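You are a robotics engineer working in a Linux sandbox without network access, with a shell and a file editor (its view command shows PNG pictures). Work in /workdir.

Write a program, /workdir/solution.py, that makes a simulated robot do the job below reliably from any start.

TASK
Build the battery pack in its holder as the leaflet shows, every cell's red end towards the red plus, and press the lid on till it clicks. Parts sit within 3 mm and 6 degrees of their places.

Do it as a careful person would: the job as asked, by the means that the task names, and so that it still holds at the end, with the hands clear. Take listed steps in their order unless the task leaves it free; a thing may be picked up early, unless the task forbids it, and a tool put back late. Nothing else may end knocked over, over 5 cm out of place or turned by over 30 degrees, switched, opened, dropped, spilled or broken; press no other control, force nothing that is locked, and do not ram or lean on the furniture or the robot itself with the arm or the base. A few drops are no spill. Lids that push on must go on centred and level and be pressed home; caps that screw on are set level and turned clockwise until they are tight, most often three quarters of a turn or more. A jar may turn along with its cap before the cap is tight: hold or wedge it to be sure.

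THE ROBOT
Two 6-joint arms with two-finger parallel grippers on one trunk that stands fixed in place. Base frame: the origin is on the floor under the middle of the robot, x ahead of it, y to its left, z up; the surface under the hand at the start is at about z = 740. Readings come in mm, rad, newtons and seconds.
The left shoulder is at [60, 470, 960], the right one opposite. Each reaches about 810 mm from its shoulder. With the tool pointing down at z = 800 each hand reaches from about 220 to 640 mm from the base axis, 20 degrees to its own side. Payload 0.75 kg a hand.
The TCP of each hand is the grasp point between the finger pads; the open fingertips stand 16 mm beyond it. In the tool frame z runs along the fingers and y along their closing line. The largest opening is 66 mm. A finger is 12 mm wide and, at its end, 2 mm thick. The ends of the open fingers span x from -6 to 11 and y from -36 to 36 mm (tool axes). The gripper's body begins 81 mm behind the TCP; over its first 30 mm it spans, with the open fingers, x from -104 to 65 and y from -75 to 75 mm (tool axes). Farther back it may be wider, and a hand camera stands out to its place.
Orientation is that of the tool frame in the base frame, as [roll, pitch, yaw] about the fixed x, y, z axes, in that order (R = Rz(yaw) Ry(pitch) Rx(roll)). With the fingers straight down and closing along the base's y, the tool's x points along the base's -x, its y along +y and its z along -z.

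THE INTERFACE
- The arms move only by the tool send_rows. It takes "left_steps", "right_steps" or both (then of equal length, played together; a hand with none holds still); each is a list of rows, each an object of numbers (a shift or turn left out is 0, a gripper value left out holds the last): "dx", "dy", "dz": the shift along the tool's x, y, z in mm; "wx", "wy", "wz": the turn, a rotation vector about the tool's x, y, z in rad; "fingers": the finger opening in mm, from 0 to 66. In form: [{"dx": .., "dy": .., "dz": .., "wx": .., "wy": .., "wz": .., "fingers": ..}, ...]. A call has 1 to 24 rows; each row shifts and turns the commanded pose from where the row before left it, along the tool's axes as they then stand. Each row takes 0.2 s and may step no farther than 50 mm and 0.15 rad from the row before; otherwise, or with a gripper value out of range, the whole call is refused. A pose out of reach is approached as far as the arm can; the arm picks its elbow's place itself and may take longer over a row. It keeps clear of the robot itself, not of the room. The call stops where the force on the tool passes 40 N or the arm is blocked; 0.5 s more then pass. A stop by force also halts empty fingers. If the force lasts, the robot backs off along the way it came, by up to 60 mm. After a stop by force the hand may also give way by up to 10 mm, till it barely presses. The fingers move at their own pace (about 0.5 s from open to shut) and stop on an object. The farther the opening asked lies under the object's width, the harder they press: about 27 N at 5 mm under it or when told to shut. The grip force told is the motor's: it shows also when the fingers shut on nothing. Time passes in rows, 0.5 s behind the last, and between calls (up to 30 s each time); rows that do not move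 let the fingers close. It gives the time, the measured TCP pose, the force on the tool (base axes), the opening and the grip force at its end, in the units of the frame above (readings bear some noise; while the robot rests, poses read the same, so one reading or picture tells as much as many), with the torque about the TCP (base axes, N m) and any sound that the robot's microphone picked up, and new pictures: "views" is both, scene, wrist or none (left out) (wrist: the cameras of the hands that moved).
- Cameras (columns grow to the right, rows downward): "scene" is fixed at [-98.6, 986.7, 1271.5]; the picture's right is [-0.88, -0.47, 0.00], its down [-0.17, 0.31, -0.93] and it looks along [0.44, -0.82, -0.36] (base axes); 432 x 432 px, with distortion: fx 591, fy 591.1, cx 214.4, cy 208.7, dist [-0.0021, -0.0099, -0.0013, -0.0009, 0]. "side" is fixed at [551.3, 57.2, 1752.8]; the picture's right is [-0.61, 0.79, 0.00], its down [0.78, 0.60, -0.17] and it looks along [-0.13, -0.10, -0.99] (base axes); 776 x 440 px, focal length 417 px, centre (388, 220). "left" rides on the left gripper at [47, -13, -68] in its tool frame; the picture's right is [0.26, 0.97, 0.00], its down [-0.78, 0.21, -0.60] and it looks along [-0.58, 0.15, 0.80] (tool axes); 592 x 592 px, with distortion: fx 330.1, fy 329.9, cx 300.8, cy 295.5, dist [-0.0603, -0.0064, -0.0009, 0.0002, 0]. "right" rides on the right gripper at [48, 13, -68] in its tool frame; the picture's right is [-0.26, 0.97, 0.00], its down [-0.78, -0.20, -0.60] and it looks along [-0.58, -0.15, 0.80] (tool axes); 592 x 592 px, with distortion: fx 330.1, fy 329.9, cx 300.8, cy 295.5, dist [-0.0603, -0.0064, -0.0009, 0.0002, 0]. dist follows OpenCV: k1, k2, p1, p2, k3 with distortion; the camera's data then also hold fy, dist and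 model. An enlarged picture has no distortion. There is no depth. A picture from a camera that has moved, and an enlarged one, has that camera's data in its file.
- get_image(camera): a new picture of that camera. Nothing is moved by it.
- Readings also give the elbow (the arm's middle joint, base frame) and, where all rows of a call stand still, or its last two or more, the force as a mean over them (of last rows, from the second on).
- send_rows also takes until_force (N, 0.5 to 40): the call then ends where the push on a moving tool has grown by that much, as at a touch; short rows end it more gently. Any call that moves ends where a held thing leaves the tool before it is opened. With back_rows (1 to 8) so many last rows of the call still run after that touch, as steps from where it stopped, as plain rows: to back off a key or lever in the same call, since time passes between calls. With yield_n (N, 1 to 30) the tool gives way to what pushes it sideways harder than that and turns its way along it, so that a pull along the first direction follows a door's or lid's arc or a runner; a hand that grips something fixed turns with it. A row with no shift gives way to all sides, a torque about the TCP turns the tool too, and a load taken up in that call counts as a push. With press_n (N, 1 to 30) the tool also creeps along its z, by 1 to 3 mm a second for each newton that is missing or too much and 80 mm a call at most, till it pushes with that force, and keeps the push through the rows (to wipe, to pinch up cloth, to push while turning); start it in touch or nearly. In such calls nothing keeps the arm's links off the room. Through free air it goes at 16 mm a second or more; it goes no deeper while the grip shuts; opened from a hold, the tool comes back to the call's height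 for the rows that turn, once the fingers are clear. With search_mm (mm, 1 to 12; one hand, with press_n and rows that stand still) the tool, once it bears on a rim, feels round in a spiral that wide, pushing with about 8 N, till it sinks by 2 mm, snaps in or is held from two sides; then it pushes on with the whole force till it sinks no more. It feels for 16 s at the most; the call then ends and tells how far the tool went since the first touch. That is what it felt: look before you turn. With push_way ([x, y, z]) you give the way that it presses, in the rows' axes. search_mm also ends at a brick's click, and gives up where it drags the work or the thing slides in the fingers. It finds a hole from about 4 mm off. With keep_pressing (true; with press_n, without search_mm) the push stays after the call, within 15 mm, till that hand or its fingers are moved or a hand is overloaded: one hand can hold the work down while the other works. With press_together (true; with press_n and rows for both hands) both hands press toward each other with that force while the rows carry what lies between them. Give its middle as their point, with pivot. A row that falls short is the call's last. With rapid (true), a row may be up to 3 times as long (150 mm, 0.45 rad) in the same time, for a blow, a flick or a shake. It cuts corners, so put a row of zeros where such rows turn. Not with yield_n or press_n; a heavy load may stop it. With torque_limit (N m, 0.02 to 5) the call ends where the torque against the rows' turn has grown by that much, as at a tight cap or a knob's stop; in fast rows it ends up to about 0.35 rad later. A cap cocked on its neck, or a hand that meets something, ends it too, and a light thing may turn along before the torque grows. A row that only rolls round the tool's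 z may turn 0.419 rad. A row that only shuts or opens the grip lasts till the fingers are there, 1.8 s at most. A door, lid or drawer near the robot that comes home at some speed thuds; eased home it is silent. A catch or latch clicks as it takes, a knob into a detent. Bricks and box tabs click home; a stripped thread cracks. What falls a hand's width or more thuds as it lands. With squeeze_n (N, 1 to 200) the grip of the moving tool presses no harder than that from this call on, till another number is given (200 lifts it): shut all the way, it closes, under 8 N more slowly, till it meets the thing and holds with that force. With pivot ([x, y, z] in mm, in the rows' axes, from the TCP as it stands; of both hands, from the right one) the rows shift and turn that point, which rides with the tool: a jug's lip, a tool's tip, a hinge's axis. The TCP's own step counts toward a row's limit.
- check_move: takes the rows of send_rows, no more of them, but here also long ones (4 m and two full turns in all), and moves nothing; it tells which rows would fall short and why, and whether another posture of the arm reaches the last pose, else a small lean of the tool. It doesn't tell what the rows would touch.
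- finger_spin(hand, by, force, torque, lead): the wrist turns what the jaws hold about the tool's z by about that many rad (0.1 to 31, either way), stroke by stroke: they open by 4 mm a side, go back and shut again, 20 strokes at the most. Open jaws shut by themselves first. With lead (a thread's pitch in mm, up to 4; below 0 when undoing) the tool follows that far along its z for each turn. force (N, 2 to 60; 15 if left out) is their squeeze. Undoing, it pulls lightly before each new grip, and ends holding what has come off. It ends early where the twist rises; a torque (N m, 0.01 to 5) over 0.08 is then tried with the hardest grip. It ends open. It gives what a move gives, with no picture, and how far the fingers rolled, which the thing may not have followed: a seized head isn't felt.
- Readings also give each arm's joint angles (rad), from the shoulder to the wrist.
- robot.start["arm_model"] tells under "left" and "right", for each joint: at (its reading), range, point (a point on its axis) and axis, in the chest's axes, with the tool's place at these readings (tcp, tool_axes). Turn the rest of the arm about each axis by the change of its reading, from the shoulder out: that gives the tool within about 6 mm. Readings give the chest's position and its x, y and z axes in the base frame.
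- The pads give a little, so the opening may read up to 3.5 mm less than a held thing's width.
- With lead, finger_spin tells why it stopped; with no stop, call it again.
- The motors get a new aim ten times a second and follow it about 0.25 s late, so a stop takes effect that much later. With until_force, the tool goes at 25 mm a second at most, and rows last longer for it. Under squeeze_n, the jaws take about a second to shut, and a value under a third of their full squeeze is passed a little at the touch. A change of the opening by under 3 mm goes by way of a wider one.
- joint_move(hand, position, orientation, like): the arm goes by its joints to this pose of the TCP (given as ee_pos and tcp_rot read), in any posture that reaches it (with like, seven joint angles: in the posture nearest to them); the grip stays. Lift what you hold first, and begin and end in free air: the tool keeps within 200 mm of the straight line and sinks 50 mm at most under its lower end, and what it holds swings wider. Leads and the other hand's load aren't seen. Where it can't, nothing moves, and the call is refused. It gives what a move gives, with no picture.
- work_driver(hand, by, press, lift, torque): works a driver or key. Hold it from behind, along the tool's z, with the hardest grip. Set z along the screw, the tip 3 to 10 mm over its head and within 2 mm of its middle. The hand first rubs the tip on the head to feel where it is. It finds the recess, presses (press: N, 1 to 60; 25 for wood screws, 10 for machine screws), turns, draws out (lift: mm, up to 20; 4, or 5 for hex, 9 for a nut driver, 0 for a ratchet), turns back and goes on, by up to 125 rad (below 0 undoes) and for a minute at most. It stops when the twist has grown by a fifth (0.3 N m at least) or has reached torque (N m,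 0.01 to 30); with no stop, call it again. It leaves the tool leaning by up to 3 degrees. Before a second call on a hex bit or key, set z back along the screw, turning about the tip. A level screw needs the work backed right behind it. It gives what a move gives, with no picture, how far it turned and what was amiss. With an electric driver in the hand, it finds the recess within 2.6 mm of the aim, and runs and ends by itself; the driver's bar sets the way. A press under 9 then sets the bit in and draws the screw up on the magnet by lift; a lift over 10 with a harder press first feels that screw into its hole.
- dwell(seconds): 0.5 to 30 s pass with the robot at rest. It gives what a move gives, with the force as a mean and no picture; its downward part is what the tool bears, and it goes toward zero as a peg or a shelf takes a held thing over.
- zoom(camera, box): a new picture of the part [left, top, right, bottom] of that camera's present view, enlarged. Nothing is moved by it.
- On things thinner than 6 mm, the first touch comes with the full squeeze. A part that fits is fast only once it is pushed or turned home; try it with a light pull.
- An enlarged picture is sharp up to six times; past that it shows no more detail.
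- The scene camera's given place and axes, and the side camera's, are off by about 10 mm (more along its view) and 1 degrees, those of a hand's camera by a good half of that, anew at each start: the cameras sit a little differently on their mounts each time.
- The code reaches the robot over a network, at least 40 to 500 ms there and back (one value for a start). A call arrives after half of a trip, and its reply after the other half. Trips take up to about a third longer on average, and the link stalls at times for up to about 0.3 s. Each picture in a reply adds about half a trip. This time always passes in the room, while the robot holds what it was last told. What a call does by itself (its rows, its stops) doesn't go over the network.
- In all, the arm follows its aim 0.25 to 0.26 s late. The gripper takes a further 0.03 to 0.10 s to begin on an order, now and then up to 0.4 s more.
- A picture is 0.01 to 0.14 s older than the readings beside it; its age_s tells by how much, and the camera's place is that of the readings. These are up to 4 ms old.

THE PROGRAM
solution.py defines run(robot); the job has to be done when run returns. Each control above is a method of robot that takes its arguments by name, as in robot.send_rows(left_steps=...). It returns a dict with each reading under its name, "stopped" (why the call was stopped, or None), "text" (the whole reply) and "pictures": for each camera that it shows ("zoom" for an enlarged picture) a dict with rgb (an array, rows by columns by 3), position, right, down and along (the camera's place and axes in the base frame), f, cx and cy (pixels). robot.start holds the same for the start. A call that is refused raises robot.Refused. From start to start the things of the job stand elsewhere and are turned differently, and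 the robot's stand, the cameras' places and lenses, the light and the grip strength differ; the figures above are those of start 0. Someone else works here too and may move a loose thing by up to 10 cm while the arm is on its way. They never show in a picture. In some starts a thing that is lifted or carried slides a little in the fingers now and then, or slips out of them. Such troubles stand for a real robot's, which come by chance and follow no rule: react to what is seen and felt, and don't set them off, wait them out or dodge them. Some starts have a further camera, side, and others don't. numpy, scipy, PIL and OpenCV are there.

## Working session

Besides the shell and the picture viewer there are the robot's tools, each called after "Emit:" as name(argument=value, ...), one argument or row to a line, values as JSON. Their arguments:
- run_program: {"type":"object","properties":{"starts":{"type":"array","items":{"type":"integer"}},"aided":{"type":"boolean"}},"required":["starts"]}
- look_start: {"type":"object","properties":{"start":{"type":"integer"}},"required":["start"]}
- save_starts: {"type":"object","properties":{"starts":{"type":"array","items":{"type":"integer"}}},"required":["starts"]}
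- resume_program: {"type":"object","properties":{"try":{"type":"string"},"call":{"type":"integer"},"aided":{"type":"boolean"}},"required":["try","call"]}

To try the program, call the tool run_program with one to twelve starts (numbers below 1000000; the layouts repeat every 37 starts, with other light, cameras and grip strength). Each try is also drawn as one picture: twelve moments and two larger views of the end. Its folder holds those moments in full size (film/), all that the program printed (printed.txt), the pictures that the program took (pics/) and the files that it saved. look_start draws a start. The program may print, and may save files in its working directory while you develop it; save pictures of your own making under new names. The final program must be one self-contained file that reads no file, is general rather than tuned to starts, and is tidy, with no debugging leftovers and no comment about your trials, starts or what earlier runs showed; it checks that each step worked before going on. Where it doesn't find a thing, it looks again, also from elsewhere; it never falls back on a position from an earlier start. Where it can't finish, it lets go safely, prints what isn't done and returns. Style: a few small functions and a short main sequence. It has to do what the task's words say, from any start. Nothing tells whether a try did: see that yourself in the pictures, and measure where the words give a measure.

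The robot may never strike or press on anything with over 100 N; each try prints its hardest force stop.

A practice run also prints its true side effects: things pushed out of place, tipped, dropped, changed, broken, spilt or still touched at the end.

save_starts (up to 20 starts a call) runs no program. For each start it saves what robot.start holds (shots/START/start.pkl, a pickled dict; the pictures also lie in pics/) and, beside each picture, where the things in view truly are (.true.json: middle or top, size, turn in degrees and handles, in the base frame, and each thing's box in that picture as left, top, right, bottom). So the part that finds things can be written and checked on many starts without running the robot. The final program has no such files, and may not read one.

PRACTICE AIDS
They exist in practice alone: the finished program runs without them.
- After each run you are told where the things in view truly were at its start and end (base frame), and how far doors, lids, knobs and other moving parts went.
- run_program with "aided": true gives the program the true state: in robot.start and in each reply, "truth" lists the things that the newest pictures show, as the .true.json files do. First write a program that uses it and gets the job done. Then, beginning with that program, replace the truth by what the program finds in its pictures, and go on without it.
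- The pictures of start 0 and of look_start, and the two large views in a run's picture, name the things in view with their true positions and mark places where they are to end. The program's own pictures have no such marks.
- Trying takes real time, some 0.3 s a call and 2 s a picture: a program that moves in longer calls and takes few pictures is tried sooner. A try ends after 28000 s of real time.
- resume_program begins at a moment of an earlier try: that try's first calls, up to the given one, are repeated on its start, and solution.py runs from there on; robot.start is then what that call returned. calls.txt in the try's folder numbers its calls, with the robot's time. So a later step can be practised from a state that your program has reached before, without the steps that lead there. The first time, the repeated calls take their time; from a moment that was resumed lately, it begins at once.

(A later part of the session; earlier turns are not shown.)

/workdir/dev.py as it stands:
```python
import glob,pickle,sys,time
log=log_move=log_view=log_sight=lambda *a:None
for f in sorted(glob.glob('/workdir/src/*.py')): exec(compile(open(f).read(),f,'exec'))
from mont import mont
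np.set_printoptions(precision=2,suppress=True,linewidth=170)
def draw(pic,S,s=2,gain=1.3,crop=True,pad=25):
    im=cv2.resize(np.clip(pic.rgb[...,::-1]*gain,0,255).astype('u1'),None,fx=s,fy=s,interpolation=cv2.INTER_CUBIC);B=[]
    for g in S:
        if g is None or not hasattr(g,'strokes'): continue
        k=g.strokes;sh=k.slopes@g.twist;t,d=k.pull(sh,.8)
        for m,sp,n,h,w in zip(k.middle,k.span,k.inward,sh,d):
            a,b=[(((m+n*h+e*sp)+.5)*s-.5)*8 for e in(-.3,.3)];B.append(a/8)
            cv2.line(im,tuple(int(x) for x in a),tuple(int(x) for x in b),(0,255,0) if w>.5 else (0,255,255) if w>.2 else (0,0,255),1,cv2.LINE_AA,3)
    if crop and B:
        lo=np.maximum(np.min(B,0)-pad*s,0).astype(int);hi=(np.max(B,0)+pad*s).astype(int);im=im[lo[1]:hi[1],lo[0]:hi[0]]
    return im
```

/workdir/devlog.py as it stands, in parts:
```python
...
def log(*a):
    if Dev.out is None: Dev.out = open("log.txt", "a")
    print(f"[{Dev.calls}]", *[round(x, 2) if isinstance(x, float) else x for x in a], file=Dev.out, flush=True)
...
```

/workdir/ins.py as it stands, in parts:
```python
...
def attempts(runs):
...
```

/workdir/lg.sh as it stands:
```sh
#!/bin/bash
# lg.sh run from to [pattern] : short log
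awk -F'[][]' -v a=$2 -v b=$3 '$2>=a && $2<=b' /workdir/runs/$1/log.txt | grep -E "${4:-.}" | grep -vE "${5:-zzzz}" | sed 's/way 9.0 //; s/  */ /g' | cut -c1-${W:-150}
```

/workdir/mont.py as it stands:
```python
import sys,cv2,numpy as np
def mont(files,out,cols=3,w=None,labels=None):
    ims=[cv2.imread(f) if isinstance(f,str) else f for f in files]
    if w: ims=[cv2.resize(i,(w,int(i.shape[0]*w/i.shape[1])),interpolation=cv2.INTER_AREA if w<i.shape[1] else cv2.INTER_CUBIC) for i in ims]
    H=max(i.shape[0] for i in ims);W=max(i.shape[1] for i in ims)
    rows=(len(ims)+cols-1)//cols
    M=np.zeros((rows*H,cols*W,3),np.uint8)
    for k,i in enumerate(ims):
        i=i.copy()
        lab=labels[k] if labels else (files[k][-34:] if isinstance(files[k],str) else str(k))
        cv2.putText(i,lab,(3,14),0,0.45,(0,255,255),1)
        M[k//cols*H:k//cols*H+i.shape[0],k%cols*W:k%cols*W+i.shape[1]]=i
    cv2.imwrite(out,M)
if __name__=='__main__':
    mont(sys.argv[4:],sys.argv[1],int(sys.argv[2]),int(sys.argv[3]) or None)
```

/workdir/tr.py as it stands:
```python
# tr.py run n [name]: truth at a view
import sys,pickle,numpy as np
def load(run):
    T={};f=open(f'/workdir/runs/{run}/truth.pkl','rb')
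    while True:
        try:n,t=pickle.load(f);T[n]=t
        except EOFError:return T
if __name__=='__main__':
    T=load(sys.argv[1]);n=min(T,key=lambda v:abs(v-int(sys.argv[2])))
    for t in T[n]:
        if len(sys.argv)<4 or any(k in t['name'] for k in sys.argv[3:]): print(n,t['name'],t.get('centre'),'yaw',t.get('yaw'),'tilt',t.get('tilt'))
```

View /workdir/tmp/m.png

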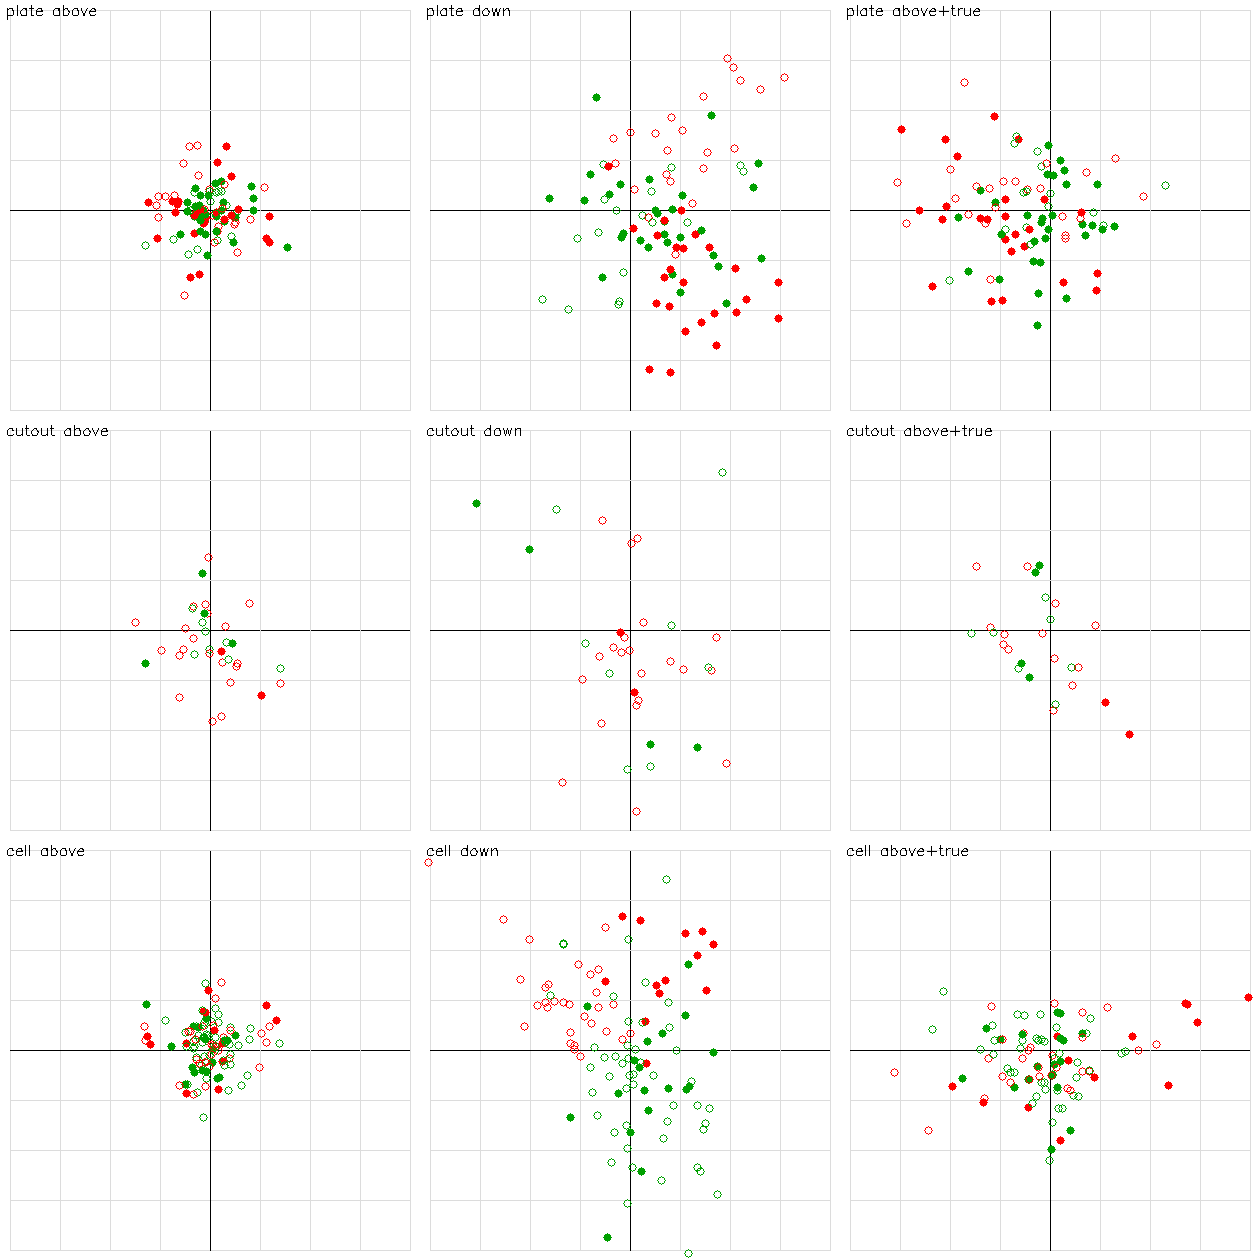

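```bash
cd /workdir && cat > ins3.py <<'E'
from ins import *
A=attempts(sys.argv[2:])
for a in A:
    if a['kind']==sys.argv[1] and a['ok'] is not None and (a['ok']==False or a['k']>0 or a['kind']!='cell'):
        print(a['run'][-2:],a['n'],a['arm'][0],a['k'],'+' if a['ok'] else 'x','end %.0f %.0f r%.0f'%(a['end'][0],a['end'][1],a['end'][3]),'grip x%.0f p%.0f/%.0f'%(a['grip'][0],a['grip'][4],a['grip'][5]),'above',np.array(a['above'])[[0,1,2,4,5]],'true',a['true'] and np.array(a['true']),'down',np.array(a['down'][:3]))
E
python ins3.py cell 022 | sed 's/  */ /g' | cut -c1-140
```

```text
39 669 l 0 x end 567 109 r-0 grip x-12 p35/180 above [ 0.2 -0.2 2.1 -0.9 -0.4] true [-0.7 -0.9 0.4] down [0.7 1.4 1.5]
39 684 l 1 + end 567 109 r-0 grip x-12 p35/180 above [-0.3 0.5 1.9 0. 0.2] true [-0.4 -1.2 -0.8] down [ 1.2 -0.7 -11.9]
39 786 r 1 + end 566 -30 r8 grip x13 p-35/180 above [-0.1 -0.1 1.5 0.4 0.5] true [-2. 1.3 -0.6] down [ 0.1 -0.5 -9.9]
39 1048 l 0 x end 545 109 r8 grip x-0 p-21/0 above [ 0.1 0.4 1. 0.2 -0.1] true [ 2.9 0.2 -1.9] down [1.1 2.3 0. ]
39 1056 l 1 x end 545 109 r8 grip x-0 p-21/0 above [-0.1 0.8 1.6 0.2 -0.2] true [ 2.9 0.2 -1.9] down [0.5 1.3 0. ]
39 1066 l 2 x end 545 109 r8 grip x-0 p-21/0 above [ 0.1 0.9 0.1 0.1 -0.4] true [ 2.9 0.2 -1.9] down [ 0.7 2.1 -0.4]
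39 1077 l 3 x end 545 109 r8 grip x-0 p-21/0 above [-0.2 0.1 0.6 0.4 0.1] true [ 2.9 0.2 -1.9] down [ 0.8 2.7 -0.8]
39 1086 l 4 x end 545 109 r8 grip x-0 p-21/0 above [-0.1 -0.1 1.1 0.3 -0.6] true [ 2.9 0.2 -1.9] down [1.4 1.5 0.2]
39 1097 l 5 x end 545 109 r8 grip x-0 p-21/0 above [-0.5 0. 1.2 0.2 0.1] true [ 2.9 0.2 -1.9] down [ 0.3 0.6 -0.3]
39 1203 l 0 x end 544 108 r8 grip x-4 p7/180 above [ 0.2 0.1 1.7 -0. 0.2] true [ 0.6 -0.7 1.2] down [0.2 2.6 1.2]
39 1214 l 1 x end 544 108 r8 grip x-4 p7/180 above [-0.5 0.1 1.5 0.3 -0.2] true [-0.9 -1.2 -0.5] down [0.6 1.1 1.1]
39 1224 l 2 x end 544 108 r8 grip x-4 p7/180 above [ 0.3 0.6 1.6 -0.1 -0.2] true [-1. -0.8 0.1] down [0.5 1.2 1.4]
39 1233 l 3 x end 544 108 r8 grip x-4 p7/180 above [-0.3 0.3 2.3 0.3 -0.1] true [-0.7 -1. -0.6] down [0.5 1.4 0.8]
39 1242 l 4 x end 544 108 r8 grip x-4 p7/180 above [-0. 0.3 2.2 -0.3 0. ] true [ 0.2 -0.9 -0.4] down [1.3 1. 1.3]
39 1256 l 5 x end 544 108 r8 grip x-4 p7/180 above [ 0.2 0.1 1.6 -0. 0. ] true [ 0. -1. -0.3] down [0.3 1.5 0.7]
42 1087 l 3 + end 572 43 r8 grip x-20 p35/180 above [-0.3 0.9 2.8 -0.2 0.7] true [-0. -0.5 -0.7] down [-0.2 -1.4 -9.5]
42 1449 r 0 x end 528 -27 r7 grip x10 p28/0 above [ 0.2 -0. 0.6 0.2 -0.1] true [-1.1 0.2 0.8] down [-0.8 0.5 -1.4]
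42 1459 r 1 x end 528 -27 r7 grip x10 p28/0 above [-0.4 0.4 0.9 0.1 0.3] true [-0. -0.4 0.3] down [-1.1 0. -2.7]
42 1472 r 2 + end 528 -27 r7 grip x10 p28/0 above [-0.4 -0.7 -0.4 -0.2 -0.1] true [-0.1 0.2 0.6] down [ 0.6 -1.2 -10.4]
44 537 r 1 + end 517 34 r8 grip x4 p35/0 above [ 0.2 0.7 2.9 -0. 0.4] true [ 0.6 -0.4 0.2] down [ 1.2 -4.1 -11. ]
44 566 r 0 x end 516 -36 r8 grip x17 p22/0 above [-0. -0.3 1.4 0.2 0.1] true [-0.4 0.4 0.2] down [-1. -0.1 -1.4]
44 575 r 1 + end 516 -36 r8 grip x17 p22/0 above [-0.1 0.3 2.6 -0.4 0.2] true [-0.1 0.5 -0.1] down [-0.7 -1.3 -9.8]
46 764 r 0 x end 467 7 r-0 grip x10 p28/0 above [-0.4 0.4 1. 0.2 0.1] true [-0.9 -1.3 -0.3] down [-0.8 1.5 -3.9]
46 777 r 1 + end 467 7 r-0 grip x10 p28/0 above [-0.5 0.1 1.9 0.3 -0.1] true [ 0.6 -1.2 0.1] down [ 1.5 -1.6 -11.2]
46 868 r 0 x end 444 7 r-0 grip x11 p35/0 above [ 0.3 0.3 2.4 0. -0.4] true [-0.2 -0.4 0.4] down [-1.1 0.1 0.5]
46 875 r 1 x end 444 7 r-0 grip x11 p35/0 above [ 0.1 0.1 1.2 0.2 -0.2] true [-0.6 -0.2 0.7] down [-1.2 0.3 0.1]
46 884 r 2 + end 444 7 r-0 grip x11 p35/0 above [ 0.4 0.1 3. 0.5 -0. ] true [ 0.1 -0.2 0.8] down [ 0.3 -1.1 -8.6]
46 944 r 0 x end 444 -131 r-0 grip x5 p7/0 above [-0.1 -0.2 2.2 -0.4 0. ] true [-1.1 0.1 -0.5] down [-2.5 2.6 0.9]
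46 952 r 1 x end 444 -131 r-0 grip x5 p7/0 above [-0.3 -0.2 1.9 0.3 0.1] true [-0.7 -0.3 -0.5] down [-2.2 1.4 0.1]
46 961 r 2 + end 444 -131 r-0 grip x5 p7/0 above [-0.2 0.2 2.3 0.5 0.1] true [-0.9 -0. -0.1] down [ -0.7 1.4 -11.5]
59 646 r 1 + end 515 -13 r0 grip x4 p35/0 above [-0.1 0.2 2.1 0.4 0.2] true [-0.4 -0.1 0.3] down [ -1.3 2.1 -10.8]
59 680 r 0 x end 514 -82 r0 grip x8 p21/0 above [-0.3 -0.9 0.4 0.2 -0. ] true [ 0.1 0.3 -0.6] down [-0.2 0.2 -1.5]
59 689 r 1 x end 514 -82 r0 grip x8 p21/0 above [-0.1 -0.7 -0.2 0.1 0.4] true [ 0.2 0.4 -0.5] down [-1.2 0.1 -1.2]
59 697 r 2 x end 514 -82 r0 grip x8 p21/0 above [ 0. 0.3 1.8 -0.2 0.4] true [ 0.1 0.5 -0.4] down [-1.6 1.6 -2.5]
59 709 r 3 + end 514 -82 r0 grip x8 p21/0 above [ 0.1 0.6 1.4 -0.6 0.3] true [-0.2 -0.4 -0.2] down [ 0.8 -0.3 -12.1]
59 785 r 0 x end 492 -12 r8 grip x3 p-21/180 above [ 0.4 -0.2 1. -0.3 -0. ] true None down [-1.7 0.9 0.2]
59 798 r 1 + end 492 -12 r8 grip x3 p-21/180 above [-0. -0.1 1.2 0.1 0.2] true None down [-0.4 -0.5 -8. ]
62 564 r 0 x end 492 9 r8 grip x10 p28/0 above [0.4 0.4 0.5 0.1 0.2] true [ 0.2 -0.1 -0.8] down [-0.3 0.9 0.5]
62 572 r 1 + end 492 9 r8 grip x10 p28/0 above [-0.2 0.3 0.7 -0.7 0. ] true [ 0.8 -0.5 0.2] down [-0.1 -3.1 -9.1]
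62 630 r 0 x end 493 -129 r-0 grip x5 p7/0 above [0.1 0.1 1.9 0.1 0.4] true [ 0.3 -0.8 -0.4] down [-0.6 0.9 -1.3]
62 639 r 1 x end 493 -129 r-0 grip x5 p7/0 above [-0.1 0.5 2.6 -0.1 0. ] true [-0.4 -0.1 0.1] down [-2.1 0.5 -0.8]
62 649 r 2 x end 493 -129 r-0 grip x5 p7/0 above [ 0.2 0.5 2.8 -0.3 0.1] true [ 0.9 -0.4 -0.4] down [-1.7 1.1 -3.7]
62 661 r 3 x end 493 -129 r-0 grip x5 p7/0 above [-0.3 0.2 1.9 -0.2 0.2] true [ 0.9 -0.8 -0.4] down [-0.7 1.3 -0.5]
62 669 r 4 x end 493 -129 r-0 grip x5 p7/0 above [ 0.2 0.5 2.1 -0.8 0.1] true [-0.1 -0.4 0.2] down [-0.5 1.6 -1.3]
62 678 r 5 + end 493 -129 r-0 grip x5 p7/0 above [-0.1 -0.4 2.3 0. -0.1] true [ 0.1 -0.9 0.1] down [-0.3 -0.8 -7.8]
62 713 r 1 + end 470 8 r8 grip x8 p21/0 above [ 0. 0.6 1.9 -0.3 0.3] true [-0.9 -0.9 -0.9] down [ 0.1 -2.3 -7.5]
62 741 r 0 x end 470 -60 r-1 grip x7 p14/0 above [ 0. 0.1 1.9 -0.4 0.5] true [ 0.6 -0.5 -0.4] down [-0.5 0.4 -1.4]
62 752 r 1 + end 470 -60 r-1 grip x7 p14/0 above [-0.2 -0.3 1.6 -0. -0.3] true [ 0.6 -0.6 0.4] down [ -0.1 -1.5 -10.8]
62 781 r 0 x end 470 -129 r-1 grip x6 p7/0 above [-0.1 -0.2 2.5 -0.1 0.7] true [ 0.5 -0.6 -0.2] down [-1.3 0.9 -0.9]
62 791 r 1 x end 470 -129 r-1 grip x6 p7/0 above [ 0.1 0.1 1.9 -0.1 -0.1] true [ 0.7 -0.5 -0.2] down [-1.5 1. -0.5]
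62 801 r 2 x end 470 -129 r-1 grip x6 p7/0 above [ 0.1 0.2 1.3 -0.2 -0.3] true [ 0.6 -0.2 0.1] down [-1. 0.3 -0.4]
62 810 r 3 x end 470 -129 r-1 grip x6 p7/0 above [ 0.8 -0.3 0.2 -1.3 -0.1] true [-0. -0.1 0.2] down [-0.2 0.9 -1.1]
62 819 r 4 x end 470 -129 r-1 grip x6 p7/0 above [ 0.1 0.1 2.8 -0. 0.2] true [ 0.5 -0.3 -0.5] down [-1. 0.8 0. ]
62 826 r 5 + end 470 -129 r-1 grip x6 p7/0 above [-0.5 0.2 2.4 -0.7 0.2] true [0.3 0.1 0.1] down [-0.4 -1.4 -8.1]
67 571 r 1 + end 459 46 r-0 grip x12 p35/0 above [ 0.4 -0.1 1.4 -0. 0.1] true [ 0.4 -0.3 0.2] down [-0.5 -0.1 -9.4]
67 600 r 0 x end 460 -23 r8 grip x8 p22/0 above [ 0.1 0.5 0.9 -0.3 -0.2] true [-0. -1. -0.1] down [-1.6 1.3 0.2]
67 611 r 1 + end 460 -23 r8 grip x8 p22/0 above [ 0.1 -0. 1.3 -0.2 0.4] true [ 0.5 -0.9 0.2] down [ 0.6 -2.6 -8.6]
67 775 r 1 + end 416 46 r8 grip x5 p7/0 above [-0.2 0.1 1.2 -0.2 -0.2] true [-0. 0.1 -0.3] down [-0.8 -0.3 -6.8]
67 816 r 1 x end 417 -23 r-0 grip x-4 p7/0 above [-0.6 -0.7 0.1 -0.5 -0.1] true [-1.8 -0.9 2.5] down [-1.9 0.9 -0.5]
67 825 r 2 x end 417 -23 r-0 grip x-4 p7/0 above [-0. -0.3 0.3 -0.3 0.2] true [-1.8 -0.3 2.6] down [-3. 2.2 -2.5]
67 837 r 3 x end 417 -23 r-0 grip x-4 p7/0 above [-0.3 0.5 1.9 -0.2 0.1] true [-1.8 -0.9 2.9] down [-0.7 0.9 -4.9]
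67 849 r 4 + end 417 -23 r-0 grip x-4 p7/0 above [-0.1 0.4 1.9 -0.4 -0. ] true [-2.3 -0.9 2.4] down [ 0.8 -0.5 -9.6]
69 784 r 0 x end 513 -106 r0 grip x9 p21/0 above [-0.3 0.2 1.4 -0.7 -0.1] true [-0.9 0.7 0. ] down [-4. 3.8 -2.4]
69 798 r 1 + end 513 -106 r0 grip x9 p21/0 above [-0.1 0.6 1.7 -0.3 -0.2] true [-1. -0.1 0. ] down [ 0.2 0.6 -11.6]
69 862 r 0 x end 490 -37 r8 grip x8 p21/0 above [ 0. -0.1 1.9 -0.4 -0.2] true None down [-0.9 0.7 0.9]
69 877 r 2 + end 490 -37 r8 grip x8 p21/0 above [-0.2 0.4 1.9 -0.7 0. ] true None down [-0.8 -0.2 -9.5]
```

```bash
cd /workdir && for n in 769 771 780 794; do python tr.py 022_start39 $n cut; done; W=190 ./lg.sh 022_start39 771 794 "^\[[0-9]*\]  [SF] |above|down|square|view"; cat plant.py | head -70
```

```text
769 white thermal cutout [589.0, -47.0, 759.0] yaw 88.0 tilt 0
771 white thermal cutout [589.0, -47.0, 759.0] yaw 88.0 tilt 0
780 white thermal cutout [589.0, -47.0, 759.0] yaw 88.0 tilt 0
794 white thermal cutout [591.0, -47.0, 762.0] yaw 90.0 tilt 49
[771] view right tool (565.4 -44.6 804.1 | -170.4 34.5 -85.3) open 17.2
[771] square [-0.33 -2.78 -0.97 -0.24 0.05 -0.09]
[772] S r t1138 miss -1 3 -6 -6 -1 6 | lag -4 6 -13 -8 4 10 | F [8. 5. 3.] step 3 0 10 3 -6 -2 [ 0.41 1.98 -0.69]
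[773] S r t1139 miss -2 0 0 -2 0 -1 | lag -5 6 -7 -4 5 4 | F [10. 5. 2.] step 1 0 10 5 -7 -6 [ 1.41 0.87 -0.54]
[774] S r t1140 miss 1 -2 1 -2 -1 1 | lag -2 3 -6 -4 3 5 | F [-11. -9. 4.] step 3 0 3 2 -5 0 [-0.28 0.24 0.95]
[775] S r t1140 miss 1 5 -13 -5 12 10 | lag -1 3 -21 -8 17 15 | F [5. 2. 4.] step 0 1 13 10 -16 -14 [-1.32 -0.69 0.15]
[776] S r t1141 miss 1 6 0 0 -1 4 | lag 4 5 -3 -3 0 8 | F [-19. -11. 3.] step -3 2 1 3 0 -9 [ 0.39 -1.74 -4.8 ]
[776] above [ 0.4 -1.5 -3.02 -0.19 -0.38 -0.1 ]
[777] F r t1143 miss -4 -5 1 7 3 -10 | lag -1 46 -3 10 -3 -14 | F [13. 9. -8.] step 0 -25 0 -12 20 18 
[778] F r t1144 miss -2 -10 3 4 -4 -9 | lag -5 40 1 7 -10 -13 | F [18. 12. -8.] step 4 -5 0 -12 7 18 
[779] F r t1146 miss 1 4 -3 8 5 -10 | lag -3 2 6 5 10 -6 | F [-19. -14. 5.] step 0 22 -7 9 -7 -9 
[780] view right tool (561.7 -43.7 800.8 | -170.9 34.7 -85.2) open 17.2
[780] square [ 0.55 1.73 1.69 0.2 -0.12 -0.56]
[781] S r t1147 miss -2 0 -1 3 -2 -4 | lag 1 -1 7 0 3 1 | F [-16. -11. 4.] step -2 9 -8 3 -1 -8 [0.3 1.37 0.31]
[782] S r t1148 miss 1 2 -2 -2 2 2 | lag -2 18 -10 -3 7 0 | F [12. 7. -0.] step 1 0 7 0 -6 0 [-0.05 -0.3 -0.66]
[783] S r t1149 miss 0 2 -8 -2 8 2 | lag -1 15 -16 -5 13 7 | F [7. 5. 1.] step 0 0 6 5 -8 -4 [-0.38 0.22 1.64]
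[784] S r t1150 miss 0 -2 2 -1 -2 2 | lag -1 13 -5 -3 3 6 | F [6. 4. 2.] step 0 0 2 1 -2 -1 [-0.27 0.15 1.42]
[785] S r t1151 miss 0 1 0 0 2 -2 | lag -1 17 -6 -2 5 2 | F [11. 7. 0.] step 0 0 1 0 0 0 [ 0.24 -0.94 -0.06]
[786] S r t1151 miss 0 -1 3 4 -2 -4 | lag -2 9 -2 1 3 1 | F [9. 6. 2.] step 0 0 1 3 -5 -3 [-0.13 -0.37 -0.27]
[786] above [-0.12 -0.12 1.52 0.03 0.39 0.47]
[787] S r t1152 miss 1 -2 6 0 -5 0 | lag -1 -3 14 -3 0 4 | F [-18. -13. 5.] step 0 12 -4 3 -7 -5 [ 0.01 -0.75 -1.39]
[788] S r t1153 miss 0 -5 1 3 -7 -5 | lag 3 -6 7 1 -2 -1 | F [5. 3. 4.] step -1 9 -1 10 -4 -17 [-0.74 2.35 3.61]
[789] S r t1154 miss -1 -2 5 0 -1 -1 | lag 0 -4 13 3 -5 -5 | F [-12. -8. 4.] step 0 7 -5 0 0 1 [ 0.82 -0.37 0.53]
[789] down 11.0 [ 0.07 -0.48 -9.87 0.45 0.65 0.49]
[791] F r t1157 miss 0 -7 14 1 -10 -2 | lag 0 44 5 4 -15 -6 | F [14. 10. -9.] step 0 -26 2 -12 19 18 
[792] F r t1158 miss 0 -9 12 1 -9 3 | lag 0 40 21 3 -14 -1 | F [-1. -0. -8.] step 0 -27 -16 -19 40 29 
[794] view right tool (564.4 -45.8 820.1 | -170.2 35.1 -85.0) open 66.0
from dev import *
class Plant:
    Refused=Exception
    def __init__(s,seed,name,tool):
        s.rng=r=np.random.default_rng(seed); s.name=name; s.side=SIDES[name]; s.cmd=tool.copy(); s.q=joints_for(s.side,tool)
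        s.off=r.normal(size=6)*1e-3*(1,2,1.5,8,2,5); s.wide=r.uniform(.88,1.22,6); s.tau=np.array([25,65,7.5,60,13,100])*r.uniform(.7,1.4,6)
        s.phase=r.uniform(size=3); s.jit=np.eye(3); s.t=0; s.wait=r.uniform(.1,.6); s.aim=s.ik(s.cmd); s.trace=[]; s.calls=0
        s.start=dict(pictures={n:dict(position=np.zeros(3),right=[1,0,0],down=[0,1,0],along=[0,0,1]) for n in SIDES})
        for n in SIDES:
            s.start.update({k.replace(name,n):v for k,v in s.reply().items()})
    def ik(s,T): return joints_for(s.side,rigid(s.jit@T[:3,:3],np.round(T[:3,3]+s.phase)-s.phase))
    def step(s,aim,dur):
        q=s.q
        for _ in range(max(1,int(round(dur/.05)))):
            c=1e-3*np.array([-.5,-4+24*q[1],-1.3,0,1.6,0])+s.off; w=1e-3*np.array([3,13.5+12*q[1],8.3,2.7,5,4])*s.wide
            e=aim+c-q; k=e.clip(-w,w); q=q+k*.05/s.tau+(e-k)*(1-np.exp(-.05/.11))
        s.q=q
    def reply(s):
        T=chain(s.side,s.q)[0]; Tq=chain(s.side,np.round(s.q/.0015)*.0015)[0]; n=s.name
        return {n+'_ee_pos':(T[:3,3]+s.rng.normal(size=3)*.07).round(1),n+'_tcp_rot':Rotation.from_matrix(Tq[:3,:3]).as_euler('xyz').round(3),n+'_opening':20.,'stopped':None,'t':s.t,'text':''}
    def idle(s,t): s.step(s.aim,t); s.t+=t
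    def send_rows(s,**k):
        s.idle(s.wait); s.calls+=1; s.step(s.aim,.1)
        for row in k[s.name+'_steps']:
            tw=np.array([row.get(a,0) for a in ROW],float); tw=np.r_[tw[:3].round(1),tw[3:].round(4)]
            if abs(tw[3:]).max()>0: s.jit=Rotation.from_rotvec(s.rng.uniform(-.0055,.0055,3)).as_matrix()
            s.cmd=s.cmd@nudge(tw); new=s.ik(s.cmd)
            for a in ((s.aim+new)/2,new): s.step(a,.1); s.trace.append(s.q)
            s.aim=new; s.t+=.2
        for _ in range(4): s.step(s.aim,.1); s.trace.append(s.q)
        s.t+=.5
        return s.reply()
def cases(n):
    r=np.random.default_rng(1)
    for i in range(n):
        name=('left','right')[i%2]; side=SIDES[name]
        while True:
            G=pose(r.uniform(420,590),-side*r.uniform(-60,200),775,r.choice([0,np.pi/2*side]),-r.uniform(5,42)*DEG)@DOWN
            if strain(joints_for(side,G))<4 and strain(joints_for(side,raised(G,50)))<9: break
        yield i,name,G
```

```bash
cd /workdir && grep -l "left the tool" runs/*/log.txt | while read f; do grep -n "left the tool" $f | head -3 | while IFS=: read n rest; do echo "$f $(head -$n $f | grep -E "grasp" | tail -1 | cut -c1-40) ${rest:0:50}"; done; done; grep -c "not in the hand" runs/02*/printed.txt | grep -v ":0"; cat > slide.py <<'E'
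import sys,glob,re
for d in sorted(glob.glob(f'runs/{sys.argv[1]}_start*')):
    L=open(d+'/log.txt').read().split('\n');held=None;out=[]
    for i,l in enumerate(L):
        w=l.split()
        if len(w)<3: continue
        if w[1]=='grasp': held=w[2]
        if w[1] in('rest','table','LOST'): held=None
        if w[1]=='shifted' and held and L[i+1].split()[2]==held: out.append(w[0]+held+' '+w[2]+'>'+w[3]+' '+re.sub(r'\s+',' ',L[i+1].split(')')[-1]))
    print(d[5:],*out,sep='\n    ')
E
python slide.py 022
```

```text
runs/018_start0/log.txt [379] grasp connector 16.8 (9.9 0.0 16.2 [394] TEXT ['stopped in row 4 (right hand): the he
runs/018_start0/log.txt [379] grasp connector 16.8 (9.9 0.0 16.2 [394] stopped stopped in row 4 (right hand): the h
runs/022_start59/log.txt [727] grasp cell 17.2 (13.6 0.0 14.4 | 0 [730] TEXT ['stopped in row 2 (right hand): the he
runs/020_start28/printed.txt:3
runs/020_start33/printed.txt:1
runs/020_start4/printed.txt:1
runs/020_start6/printed.txt:8
runs/022_start39/printed.txt:1
runs/022_start40/printed.txt:1
runs/022_start59/printed.txt:1
022_start39
    [161]plate 0.63>0.97  [ 2.51 -0.06 0.43 0.17 -0.45 -0.08]
    [190]plate 0.72>0.98  [ 2.6 -0.1 0.82 0.35 -0.33 -0.03]
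    [231]plate 0.78>0.98  [ 2.61 -0.08 1.38 0.3 -0.55 0.04]
    [430]connector 0.73>0.97  [-0.17 0.08 1.22 -0.19 -0.98 -0.06]
    [613]cutout 0.8>0.88  [-0.12 -0.98 0.94 0.77 1.1 -0.61]
    [674]cell 0.5>0.7  [-0.02 0.11 -0.31 -0.32 3.4 0.04]
    [851]cell 0.59>0.67  [-0.4 0.34 2.82 -0.34 2.29 0.11]
    [1192]cell 0.47>0.63  [ 1.09 0.45 2.26 -0.11 -2.98 0.43]
    [1261]cell 0.63>0.8  [-0.84 -0.08 -1.24 -0.24 1.16 -0.49]
022_start40
    [155]plate 0.85>0.96  [-1.4 1.37 1.28 -0.05 -2.17 0.4 ]
    [363]board 0.39>0.6  [-0.1 0. -2.38 0.35 2.5 0.14]
    [431]connector 0.59>0.66  [ 0.6 -0.4 1.01 0.67 -1. 0.13]
    [448]cutout 0.74>0.92  [ 0.3 0.24 1.52 -0.64 0.9 -0.09]
    [464]cutout 0.51>0.79  [-0.48 1.02 6.41 -0.17 -0.4 -0.52]
022_start42
    [183]plate 0.65>0.96  [ 2.19 0.01 -0.11 -0.02 -0.05 0. ]
    [212]plate 0.66>0.96  [ 2.06 0.03 0.01 -0.06 -0.3 0.01]
    [258]plate 0.76>0.98  [ 2.22 0.01 0.83 -0.01 -1.01 0.12]
    [324]plate 0.7>0.93  [-1.38 0.05 -1.59 -0.32 0.29 0.07]
    [453]connector 0.71>0.91  [-0.01 0.48 0.16 4.13 0.11 0.1 ]
    [517]cutout 0.69>0.82  [ 0.35 -0.14 2.03 0.43 0.74 0.02]
    [1184]cell 0.73>0.8  [ 0.54 -0.44 1.91 0.39 -1.37 -0.05]
    [1275]cell 0.64>0.7  [ 0.96 0.04 1.53 0.65 -0.44 -0.09]
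    [1466]cell 0.74>0.88  [ 0.02 0.16 0.3 0.22 2.68 -0.48]
    [1536]lid 0.69>0.83  [ 0.47 0.45 0.87 0.7 -0.96 0.04]
    [1582]lid 0.6>0.78  [-0.07 -0.8 -0.03 -0.87 0.35 -0.32]
    [1656]lid 0.28>0.74  [-2.53 0.05 -1.73 0.78 2.05 -0.25]
    [1690]lid 0.24>0.78  [ 3.23 0.19 -2.03 0.84 2.18 -0.03]
022_start44
    [332]connector 0.51>0.66  [ 0.26 2.71 1.11 -1.38 -0.46 -0.03]
    [446]cutout 0.65>0.79  [ 0.04 -0.23 1.42 -1.52 1.61 -0.19]
    [465]cell 0.56>0.87  [ 0.07 0.08 -1.96 0.07 0.44 -0.49]
    [642]cell 0.66>0.78  [-0.74 0.58 2.62 0.53 1.74 0.09]
022_start46
    [668]connector 0.74>0.87  [ 0.22 0.36 -0.06 -1. -1.93 -0.3 ]
    [740]cutout 0.66>0.78  [ 0.55 0.37 1.5 0.85 0.91 -0.29]
    [771]cell 0.49>0.82  [ 0.09 0.06 0.7 -0.06 7.45 -0.64]
    [817]cell 0.73>0.79  [-0.35 -0.33 1.58 1.23 0.96 -0.17]
    [848]cell 0.64>0.74  [ 0.16 0.35 0.9 0.12 -1.08 0.03]
    [891]cell 0.74>0.8  [ 0.43 -0.33 1.9 -1. -0.85 0.07]
    [920]cell 0.64>0.74  [-0.82 0.5 2.15 0.31 1.17 0.03]
    [969]cell 0.73>0.79  [-0.78 -0.27 1.73 0.24 0.63 -0.07]
    [1081]lid 0.48>0.77  [ 1.01 0.7 -2.35 2.63 -2.51 -0.03]
    [1133]lid 0.59>0.75  [ 0.08 0.23 -0.12 -0.57 -0.65 -0.67]
022_start49
    [349]cutout 0.73>0.94  [ 0.25 0.01 2.04 -0.08 -0.34 0.09]
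    [375]cutout 0.72>0.84  [0.01 0.12 1.29 1.5 1.06 0.52]
    [403]cell 0.68>0.75  [-0.74 -0.37 1.52 1.81 0.66 -0.02]
    [437]cell 0.64>0.71  [ 1.06 0.01 1.4 -0.77 0.21 0. ]
    [496]cell 0.65>0.7  [ 1.12 -0.4 1.78 0.83 -0.52 0.13]
    [553]cell 0.65>0.7  [-0.15 -0.05 1.24 -0.66 0.69 -0.09]
    [677]lid 0.53>0.68  [-12.17 0.22 0.47 0.96 1.09 -0.1 ]
    [688]lid 0.29>0.74  [4.02 0.43 0.42 0.9 4.06 0.25]
    [700]lid 0.33>0.68  [-7.06 0.43 0.86 0.81 3.58 0.13]
    [717]lid 0.47>0.82  [11.1 -0.12 0.19 -0.31 2.52 0.18]
022_start51
    [224]plate 0.72>0.94  [ 2.54 -0.11 0.42 0.48 -0.65 -0.01]
    [376]plate 0.2>0.55  [ 0.09 0.04 0.9 -0.19 1.32 -0.05]
    [546]cutout 0.72>0.82  [-0.26 0.15 1.33 1.11 -0.54 -0. ]
    [744]cell 0.56>0.75  [-0.1 0.02 -1.85 -0.35 0.99 -0.13]
    [758]cell 0.64>0.74  [-0.26 0.72 2.61 0.35 1.72 -0.16]
022_start56
    [230]plate 0.49>0.81  [ 2. -0.14 -0.59 0.51 0.93 -0.05]
    [326]plate 0.48>0.83  [ 1.88 -0.12 -0.67 0.46 0.92 -0.06]
    [423]plate 0.61>0.91  [ 3.06 -0.04 0.04 0.21 -0.65 -0.04]
022_start59
    [383]connector 0.71>0.88  [-0.16 -0.01 1.82 -0.04 0.39 -0.06]
    [452]cutout 0.74>0.86  [ 2.48 0.02 1.89 -0.01 -0.11 0.03]
    [581]cutout 0.66>0.75  [-0.02 -0.41 1.27 1.49 -0.04 0.72]
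    [598]cell 0.55>0.69  [ 0.21 0.06 -0.11 -0.24 -2.88 0.15]
    [717]cell 0.71>0.76  [ 0.16 0.14 1.56 0.08 0.15 -0. ]
    [764]cell 0.68>0.75  [ 0.7 -0.33 1.75 -0.61 -0.06 -0.23]
    [806]cell 0.58>0.67  [ 1.99 -0.17 1.58 0.04 -0.38 -0.58]
022_start62
    [248]plate 0.55>0.89  [ 2.57 0.18 0.05 -0.62 0.8 0.05]
    [309]plate 0.55>0.89  [ 2.28 0.19 0.05 -0.68 0.86 0.05]
    [453]cutout 0.81>0.89  [ 0.49 -0.62 1.17 -0.6 -0.7 0.04]
    [635]cell 0.65>0.84  [-0.39 0.12 0.69 0.12 -2.34 -0.16]
    [656]cell 0.36>0.82  [ 0.17 -0.11 -0.18 0.01 -7.1 -0.16]
    [674]cell 0.72>0.85  [ 0.05 -0.05 -0.06 -0.07 -3.17 0.03]
    [746]cell 0.63>0.88  [-0.01 0.01 0.16 0.01 -2.61 -0.46]
    [786]cell 0.66>0.87  [-0.27 0.04 0.34 0.01 -2.75 -0.22]
    [815]cell 0.73>0.86  [ 0.05 -0.01 -0.26 0.1 -2.96 0.01]
    [913]lid 0.34>0.65  [-0.02 -0.08 -4.85 -2.78 0.24 0.35]
    [915]lid 0.33>0.82  [-0.09 -1.2 3.31 0.16 -1.26 -0.22]
022_start67
    [154]plate 0.55>0.91  [ 2.12 -0.12 0.22 0.41 0.08 -0.09]
    [187]plate 0.66>0.9  [ 1.97 -0.19 0.39 0.68 0.4 -0.01]
    [339]plate 0.51>0.7  [-0.14 0.05 0.68 -0.13 -1.97 0.1 ]
    [491]cutout 0.78>0.97  [-0.41 -0.01 2.19 0.17 0.76 0. ]
    [510]cutout 0.68>0.8  [-0.01 0.33 1.42 -1.27 1. -0.47]
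    [743]cell 0.66>0.73  [-0.99 -0.26 2. 0.22 0.27 0.02]
    [759]cell 0.5>0.73  [-0.3 -0.25 -1.83 -0.19 0.67 -0.36]
    [844]cell 0.2>0.62  [-2.25 0.44 2.15 -0.11 6.07 -0.26]
022_start69
    [617]connector 0.41>0.57  [-0.26 0.65 4.34 0.01 -0.37 0.12]
    [650]connector 0.45>0.83  [-0.03 -0.29 -3.78 0.78 0. -0.03]
    [705]cutout 0.85>0.99  [ 0.06 -0. 1.17 0. -0.44 0.02]
    [727]cutout 0.72>0.86  [-0.6 -0.07 1.61 -0.57 -0.97 0.01]
    [791]cell 0.6>0.81  [ 0.07 0.18 0.3 0.02 5.58 -0.27]
    [884]cell 0.7>0.8  [-1.06 -0.24 2.41 0.7 0.75 -0.35]
```

```bash
cd /workdir && P="PLAN|grasp|above|down|rest|SETB|reach|LOST|table|easiest|press|heard|see lid"; for s in "49 645 760" "46 1089 1200" "67 857 950"; do set -- $s; W=135 ./lg.sh 022_start$1 $2 $3 "$P" | sed 's/ see lid//' | grep -v "^\[[0-9]*\] press" | cut -c1-135; echo; done
```

```text
[645] rest cell True [ 0.28 -0.43 0.49 -0.11 -0.01 -0.05]
[645] PLAN lid 4.26 left at (626.2 317.5 740.2 | -0.0 0.1 -117.8) grip (-5.2 -1.4 35.7 | -6.0 7.0 179.3) direct True
[650] 0.83/125 (626.6 316.7 740.2 | -0.4 -0.3 -117.8) [ 0.54 0.76 -0.04 -0.35 -0.38 -0.02]
[657] reach [-0.08 -0.08 0.72]
[658] grasp lid 13.7 (-5.2 0.0 36.5 | 0.0 6.9 180.0) was (-5.2 -1.7 36.4 | -6.7 6.8 178.9)
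[661] 0.84/81 (629.3 318.1 779.7 | 2.7 0.2 -117.9) [ 0.16 -1.84 0.11 -4.11 0.21 -0.04]
[661] easiest 0.5 (449.3 40.6 756.1 | -1.0 0.3 -90.1)
[663] 0.74/81 (380.5 43.5 780.7 | -0.7 1.0 -89.9) [ 0.65 -0.29 0.09 0.17 0.12 0.03]
[665] 0.65/78 (448.4 45.1 769.3 | -1.2 -0.1 -89.9) [ 0.36 0.19 -0.04 0.18 -1.02 0.01]
[672] above [-0.45 0.05 2.62 0.2 -0.11 -0.32]
[673] down 5.5 [ 0.84 0.7 -0.97 0.37 -0.51 -0.31]
[677] 0.68/88 (448.6 54.6 771.8 | -0.0 1.3 -89.7) [-12.17 0.22 0.47 0.96 1.09 -0.1 ]
[683] above [ 0.3 -0.12 0.98 0. -0.38 -0.02]
[684] down 5.5 [ 0.48 0.27 0.56 0.11 -0.49 -0.3 ]
[688] 0.74/86 (449.3 37.6 775.0 | 0.1 4.4 -90.0) [4.02 0.43 0.42 0.9 4.06 0.25]
[695] above [-0.26 0.15 0.89 -0.27 0.12 -0.37]
[696] down 5.5 [ 1.35 0.52 0.38 -0.15 -0.05 -0.46]
[700] 0.68/92 (450.2 51.0 770.2 | -0.4 3.8 -90.1) [-7.06 0.43 0.86 0.81 3.58 0.13]
[713] above [-1.05 -1.83 0.48 -0.21 0.31 0.17]
[717] 0.82/88 (448.2 34.9 768.8 | -1.8 3.3 -90.2) [11.1 -0.12 0.19 -0.31 2.52 0.18]
[723] above [-0.33 -0.33 1.98 -0.22 0.08 -0.09]
[724] down 5.5 [ 0.91 0.39 -0.89 -0.1 -0.1 0.05]
[728] 0.81/88 (448.0 41.8 772.0 | -1.2 0.3 -90.4) [ 0.17 -0.04 0.05 -0.03 -0.1 -0.11]
[733] above [-0.2 -0.14 2.77 0.1 -0.01 -0.12]
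[735] down 5.5 [ 1.16 -0.27 -3.81 0.04 -0.19 0.02]
[738] TEXT ['heard: snap']
[743] 0.82/134 (449.2 39.7 755.2 | -0.5 -0.2 -90.1) [ 0.9 -0.18 -0.78 0.53 -0.44 -0.01]
[743] rest lid True [ 0.53 -0.12 -0.62 0.42 -0.39 -0.02]

[1089] 0.84/124 (293.4 -23.3 741.0 | 0.9 -0.2 99.7) [-1.26 1.43 1.03 0.91 -0.24 -0.26]
[1089] rest lid True [-1.03 1.19 0.61 0.93 -0.23 -0.26]
[1089] PLAN lid 4.0 right at (293.6 -23.1 740.6 | 0.9 -0.2 99.7) grip (5.2 0.0 35.1 | 0.0 7.0 0.0) direct True
[1094] 0.81/112 (294.7 -22.9 740.5 | 0.5 -0.1 99.8) [-0.05 -1.1 -0.06 -0.46 0.11 0.05]
[1100] reach [-0.48 -0.16 -0.53]
[1101] grasp lid 13.1 (5.0 0.0 34.1 | 0.0 7.5 0.0) was (5.0 1.0 34.1 | -0.7 7.5 -0.3)
[1104] 0.84/63 (294.0 -21.7 776.1 | -0.1 -0.2 100.3) [-1.03 0.84 -0.28 0.16 -0.16 0.51]
[1104] easiest 0.49 (455.2 -61.8 756.5 | -2.0 0.1 -90.3)
[1107] 0.70/61 (382.0 -61.1 782.6 | -2.3 -0.1 -90.2) [-0.06 0.14 0. 0.11 0.01 0.03]
[1109] 0.73/61 (454.0 -63.1 772.3 | -1.9 0.1 -90.3) [-0.04 0.07 0.02 0.09 -0.01 -0.01]
[1114] above [-0.23 0.03 1.37 -0.19 -0.36 -0.23]
[1117] down 5.5 [-0.73 1.05 -2.7 0.24 -0.11 -0.12]
[1121] 0.71/61 (452.9 -60.8 770.4 | -2.0 -1.7 -90.1) [ 0.3 0.16 -0.04 0.14 -1.91 -0.09]
[1128] above [-0.09 -0.65 2.41 -0.34 -0.33 0.02]
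[1129] down 5.5 [-0.86 0.68 1.36 -0.05 -0.17 -0.03]
[1133] 0.75/63 (453.6 -61.2 776.1 | -2.2 -0.3 -91.1) [ 0.08 0.23 -0.12 -0.57 -0.65 -0.67]
[1138] above [ 0. -0.56 1.49 -0.04 -0.02 0.15]
[1140] down 5.5 [-0.07 1.22 -4.13 -0.15 -0.01 0.04]
[1143] TEXT ['heard: snap']
[1148] 0.78/112 (455.7 -61.8 756.5 | -0.2 0.6 -90.6) [-0.07 0.35 -0.03 1.8 0.49 -0.33]
[1148] rest lid True [ 0. 0.19 -0.06 1.71 0.48 -0.31]

[857] rest cell True [ 0.24 -0.28 0.35 0.02 0.05 0.04]
[857] PLAN lid 1.72 left at (598.0 396.2 739.8 | 1.1 0.2 69.7) grip (-8.8 0.0 34.6 | 0.0 21.0 180.0) direct True
[862] 0.82/134 (597.1 396.1 739.6 | 0.6 -0.1 69.7) [-0.4 0.78 -0.18 -0.54 -0.28 0.01]
[869] reach [-0.05 -0.49 0.02]
[870] grasp lid 12.8 (-9.1 0.0 34.6 | 0.0 21.0 180.0) was (-9.1 -0.3 34.6 | 0.1 21.0 -179.7)
[873] 0.85/67 (596.0 395.6 773.1 | 0.5 0.2 69.3) [ 0.9 -0.4 0.4 -0.39 -0.01 -0.36]
[873] easiest 0.14 (449.2 46.1 755.3 | -0.2 -0.0 -89.2)
[876] 0.72/66 (380.9 46.3 779.4 | 0.7 0.5 -89.6) [ 0.54 0.01 0.34 0.15 0.06 -0.08]
[878] 0.69/67 (447.7 50.4 768.0 | -0.1 0.1 -88.9) [-0.2 -0.07 -0.05 0.03 -0.06 0.05]
[884] above [-0.2 -0.19 1.67 0.14 -0.24 0.33]
[885] down 5.5 [ 1.4 0.93 0.39 0.5 -0.66 0.32]
[889] 0.65/67 (446.7 50.0 770.1 | -0.1 0.1 -88.8) [-0.12 -0.05 -0.01 0.01 -0.21 0.03]
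[896] above [ 0.09 0.23 2.6 -0.5 0.06 -0.07]
[899] down 5.5 [ 2.12 0.82 -3.22 -0.45 -0.19 -0.28]
[902] TEXT ['heard: snap']
[907] 0.70/136 (449.1 46.1 754.7 | -0.4 -0.3 -89.1) [ 0.18 0.01 -0.59 -0.15 -0.28 0.05]
[907] rest lid True [ 0.13 -0.02 -0.45 -0.17 -0.3 0.04]
```

```bash
cd /workdir && for s in 49 46 67 62 42; do grep -E "^\[[0-9]*\] press" runs/022_start$s/log.txt | cut -c1-75 | head -5; done; python show.py s=1 cols=3 lines=1 022_start49 663 665 677 022_start46 1107 1109 1148
```

```text
[736] press 8 (2.9 -0.2 7.4 | 0.5 -0.6 -0.0) [-3.1, 3.4, 11.6] [0.33, 0.39,
[737] press 14 (3.7 0.5 7.1 | 0.5 -0.8 -0.0) [-2.5, 4.5, 17.9] [0.25, 0.31,
[738] press 20 (3.4 0.3 6.0 | 0.5 -0.8 -0.2) [-16.4, 17.9, 21.7] [-0.2, -0.
[1141] press 8 (-0.2 2.0 6.6 | -0.0 0.2 0.0) [-8.0, -7.7, 11.7] [-0.31, -0.
[1142] press 14 (-0.4 2.1 6.4 | -0.0 0.2 0.0) [-9.1, -8.5, 17.3] [-0.24, 0.
[1143] press 20 (-0.1 1.8 5.3 | -0.1 0.2 0.3) [-15.9, -15.5, 21.7] [-0.08, 
[900] press 8 (3.1 1.4 7.8 | -0.2 -0.3 -0.2) [-12.3, 10.5, 11.3] [0.14, -0.
[901] press 14 (3.9 1.2 7.8 | -0.2 -0.5 -0.4) [-16.6, 16.6, 17.2] [-0.02, -
[902] press 20 (3.8 0.9 6.6 | -0.4 -0.5 -0.8) [-22.9, 22.5, 21.7] [-0.12, -
[950] press 8 (-2.4 2.2 8.2 | 0.1 0.7 -0.3) [-4.2, -4.0, 11.7] [-0.24, 0.37
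[951] press 14 (-2.7 2.4 8.0 | 0.1 0.9 -0.2) [-5.3, -5.2, 16.9] [-0.09, 0.2
[952] press 20 (-2.3 2.4 6.8 | 0.1 0.9 0.0) [-7.2, -10.4, 22.1] [-0.09, 0.2
[1764] press 8 (1.8 2.5 8.7 | 1.6 -1.7 0.4) [2.0, 0.7, 11.4] [0.32, 0.33, -
[1765] press 14 (2.6 3.5 8.4 | 1.9 -2.1 0.2) [-5.8, 6.7, 17.4] [0.22, 0.37,
[1766] press 20 (2.6 3.6 7.4 | 1.9 -2.4 0.0) [-12.6, 13.8, 23.5] [0.01, -0.
```

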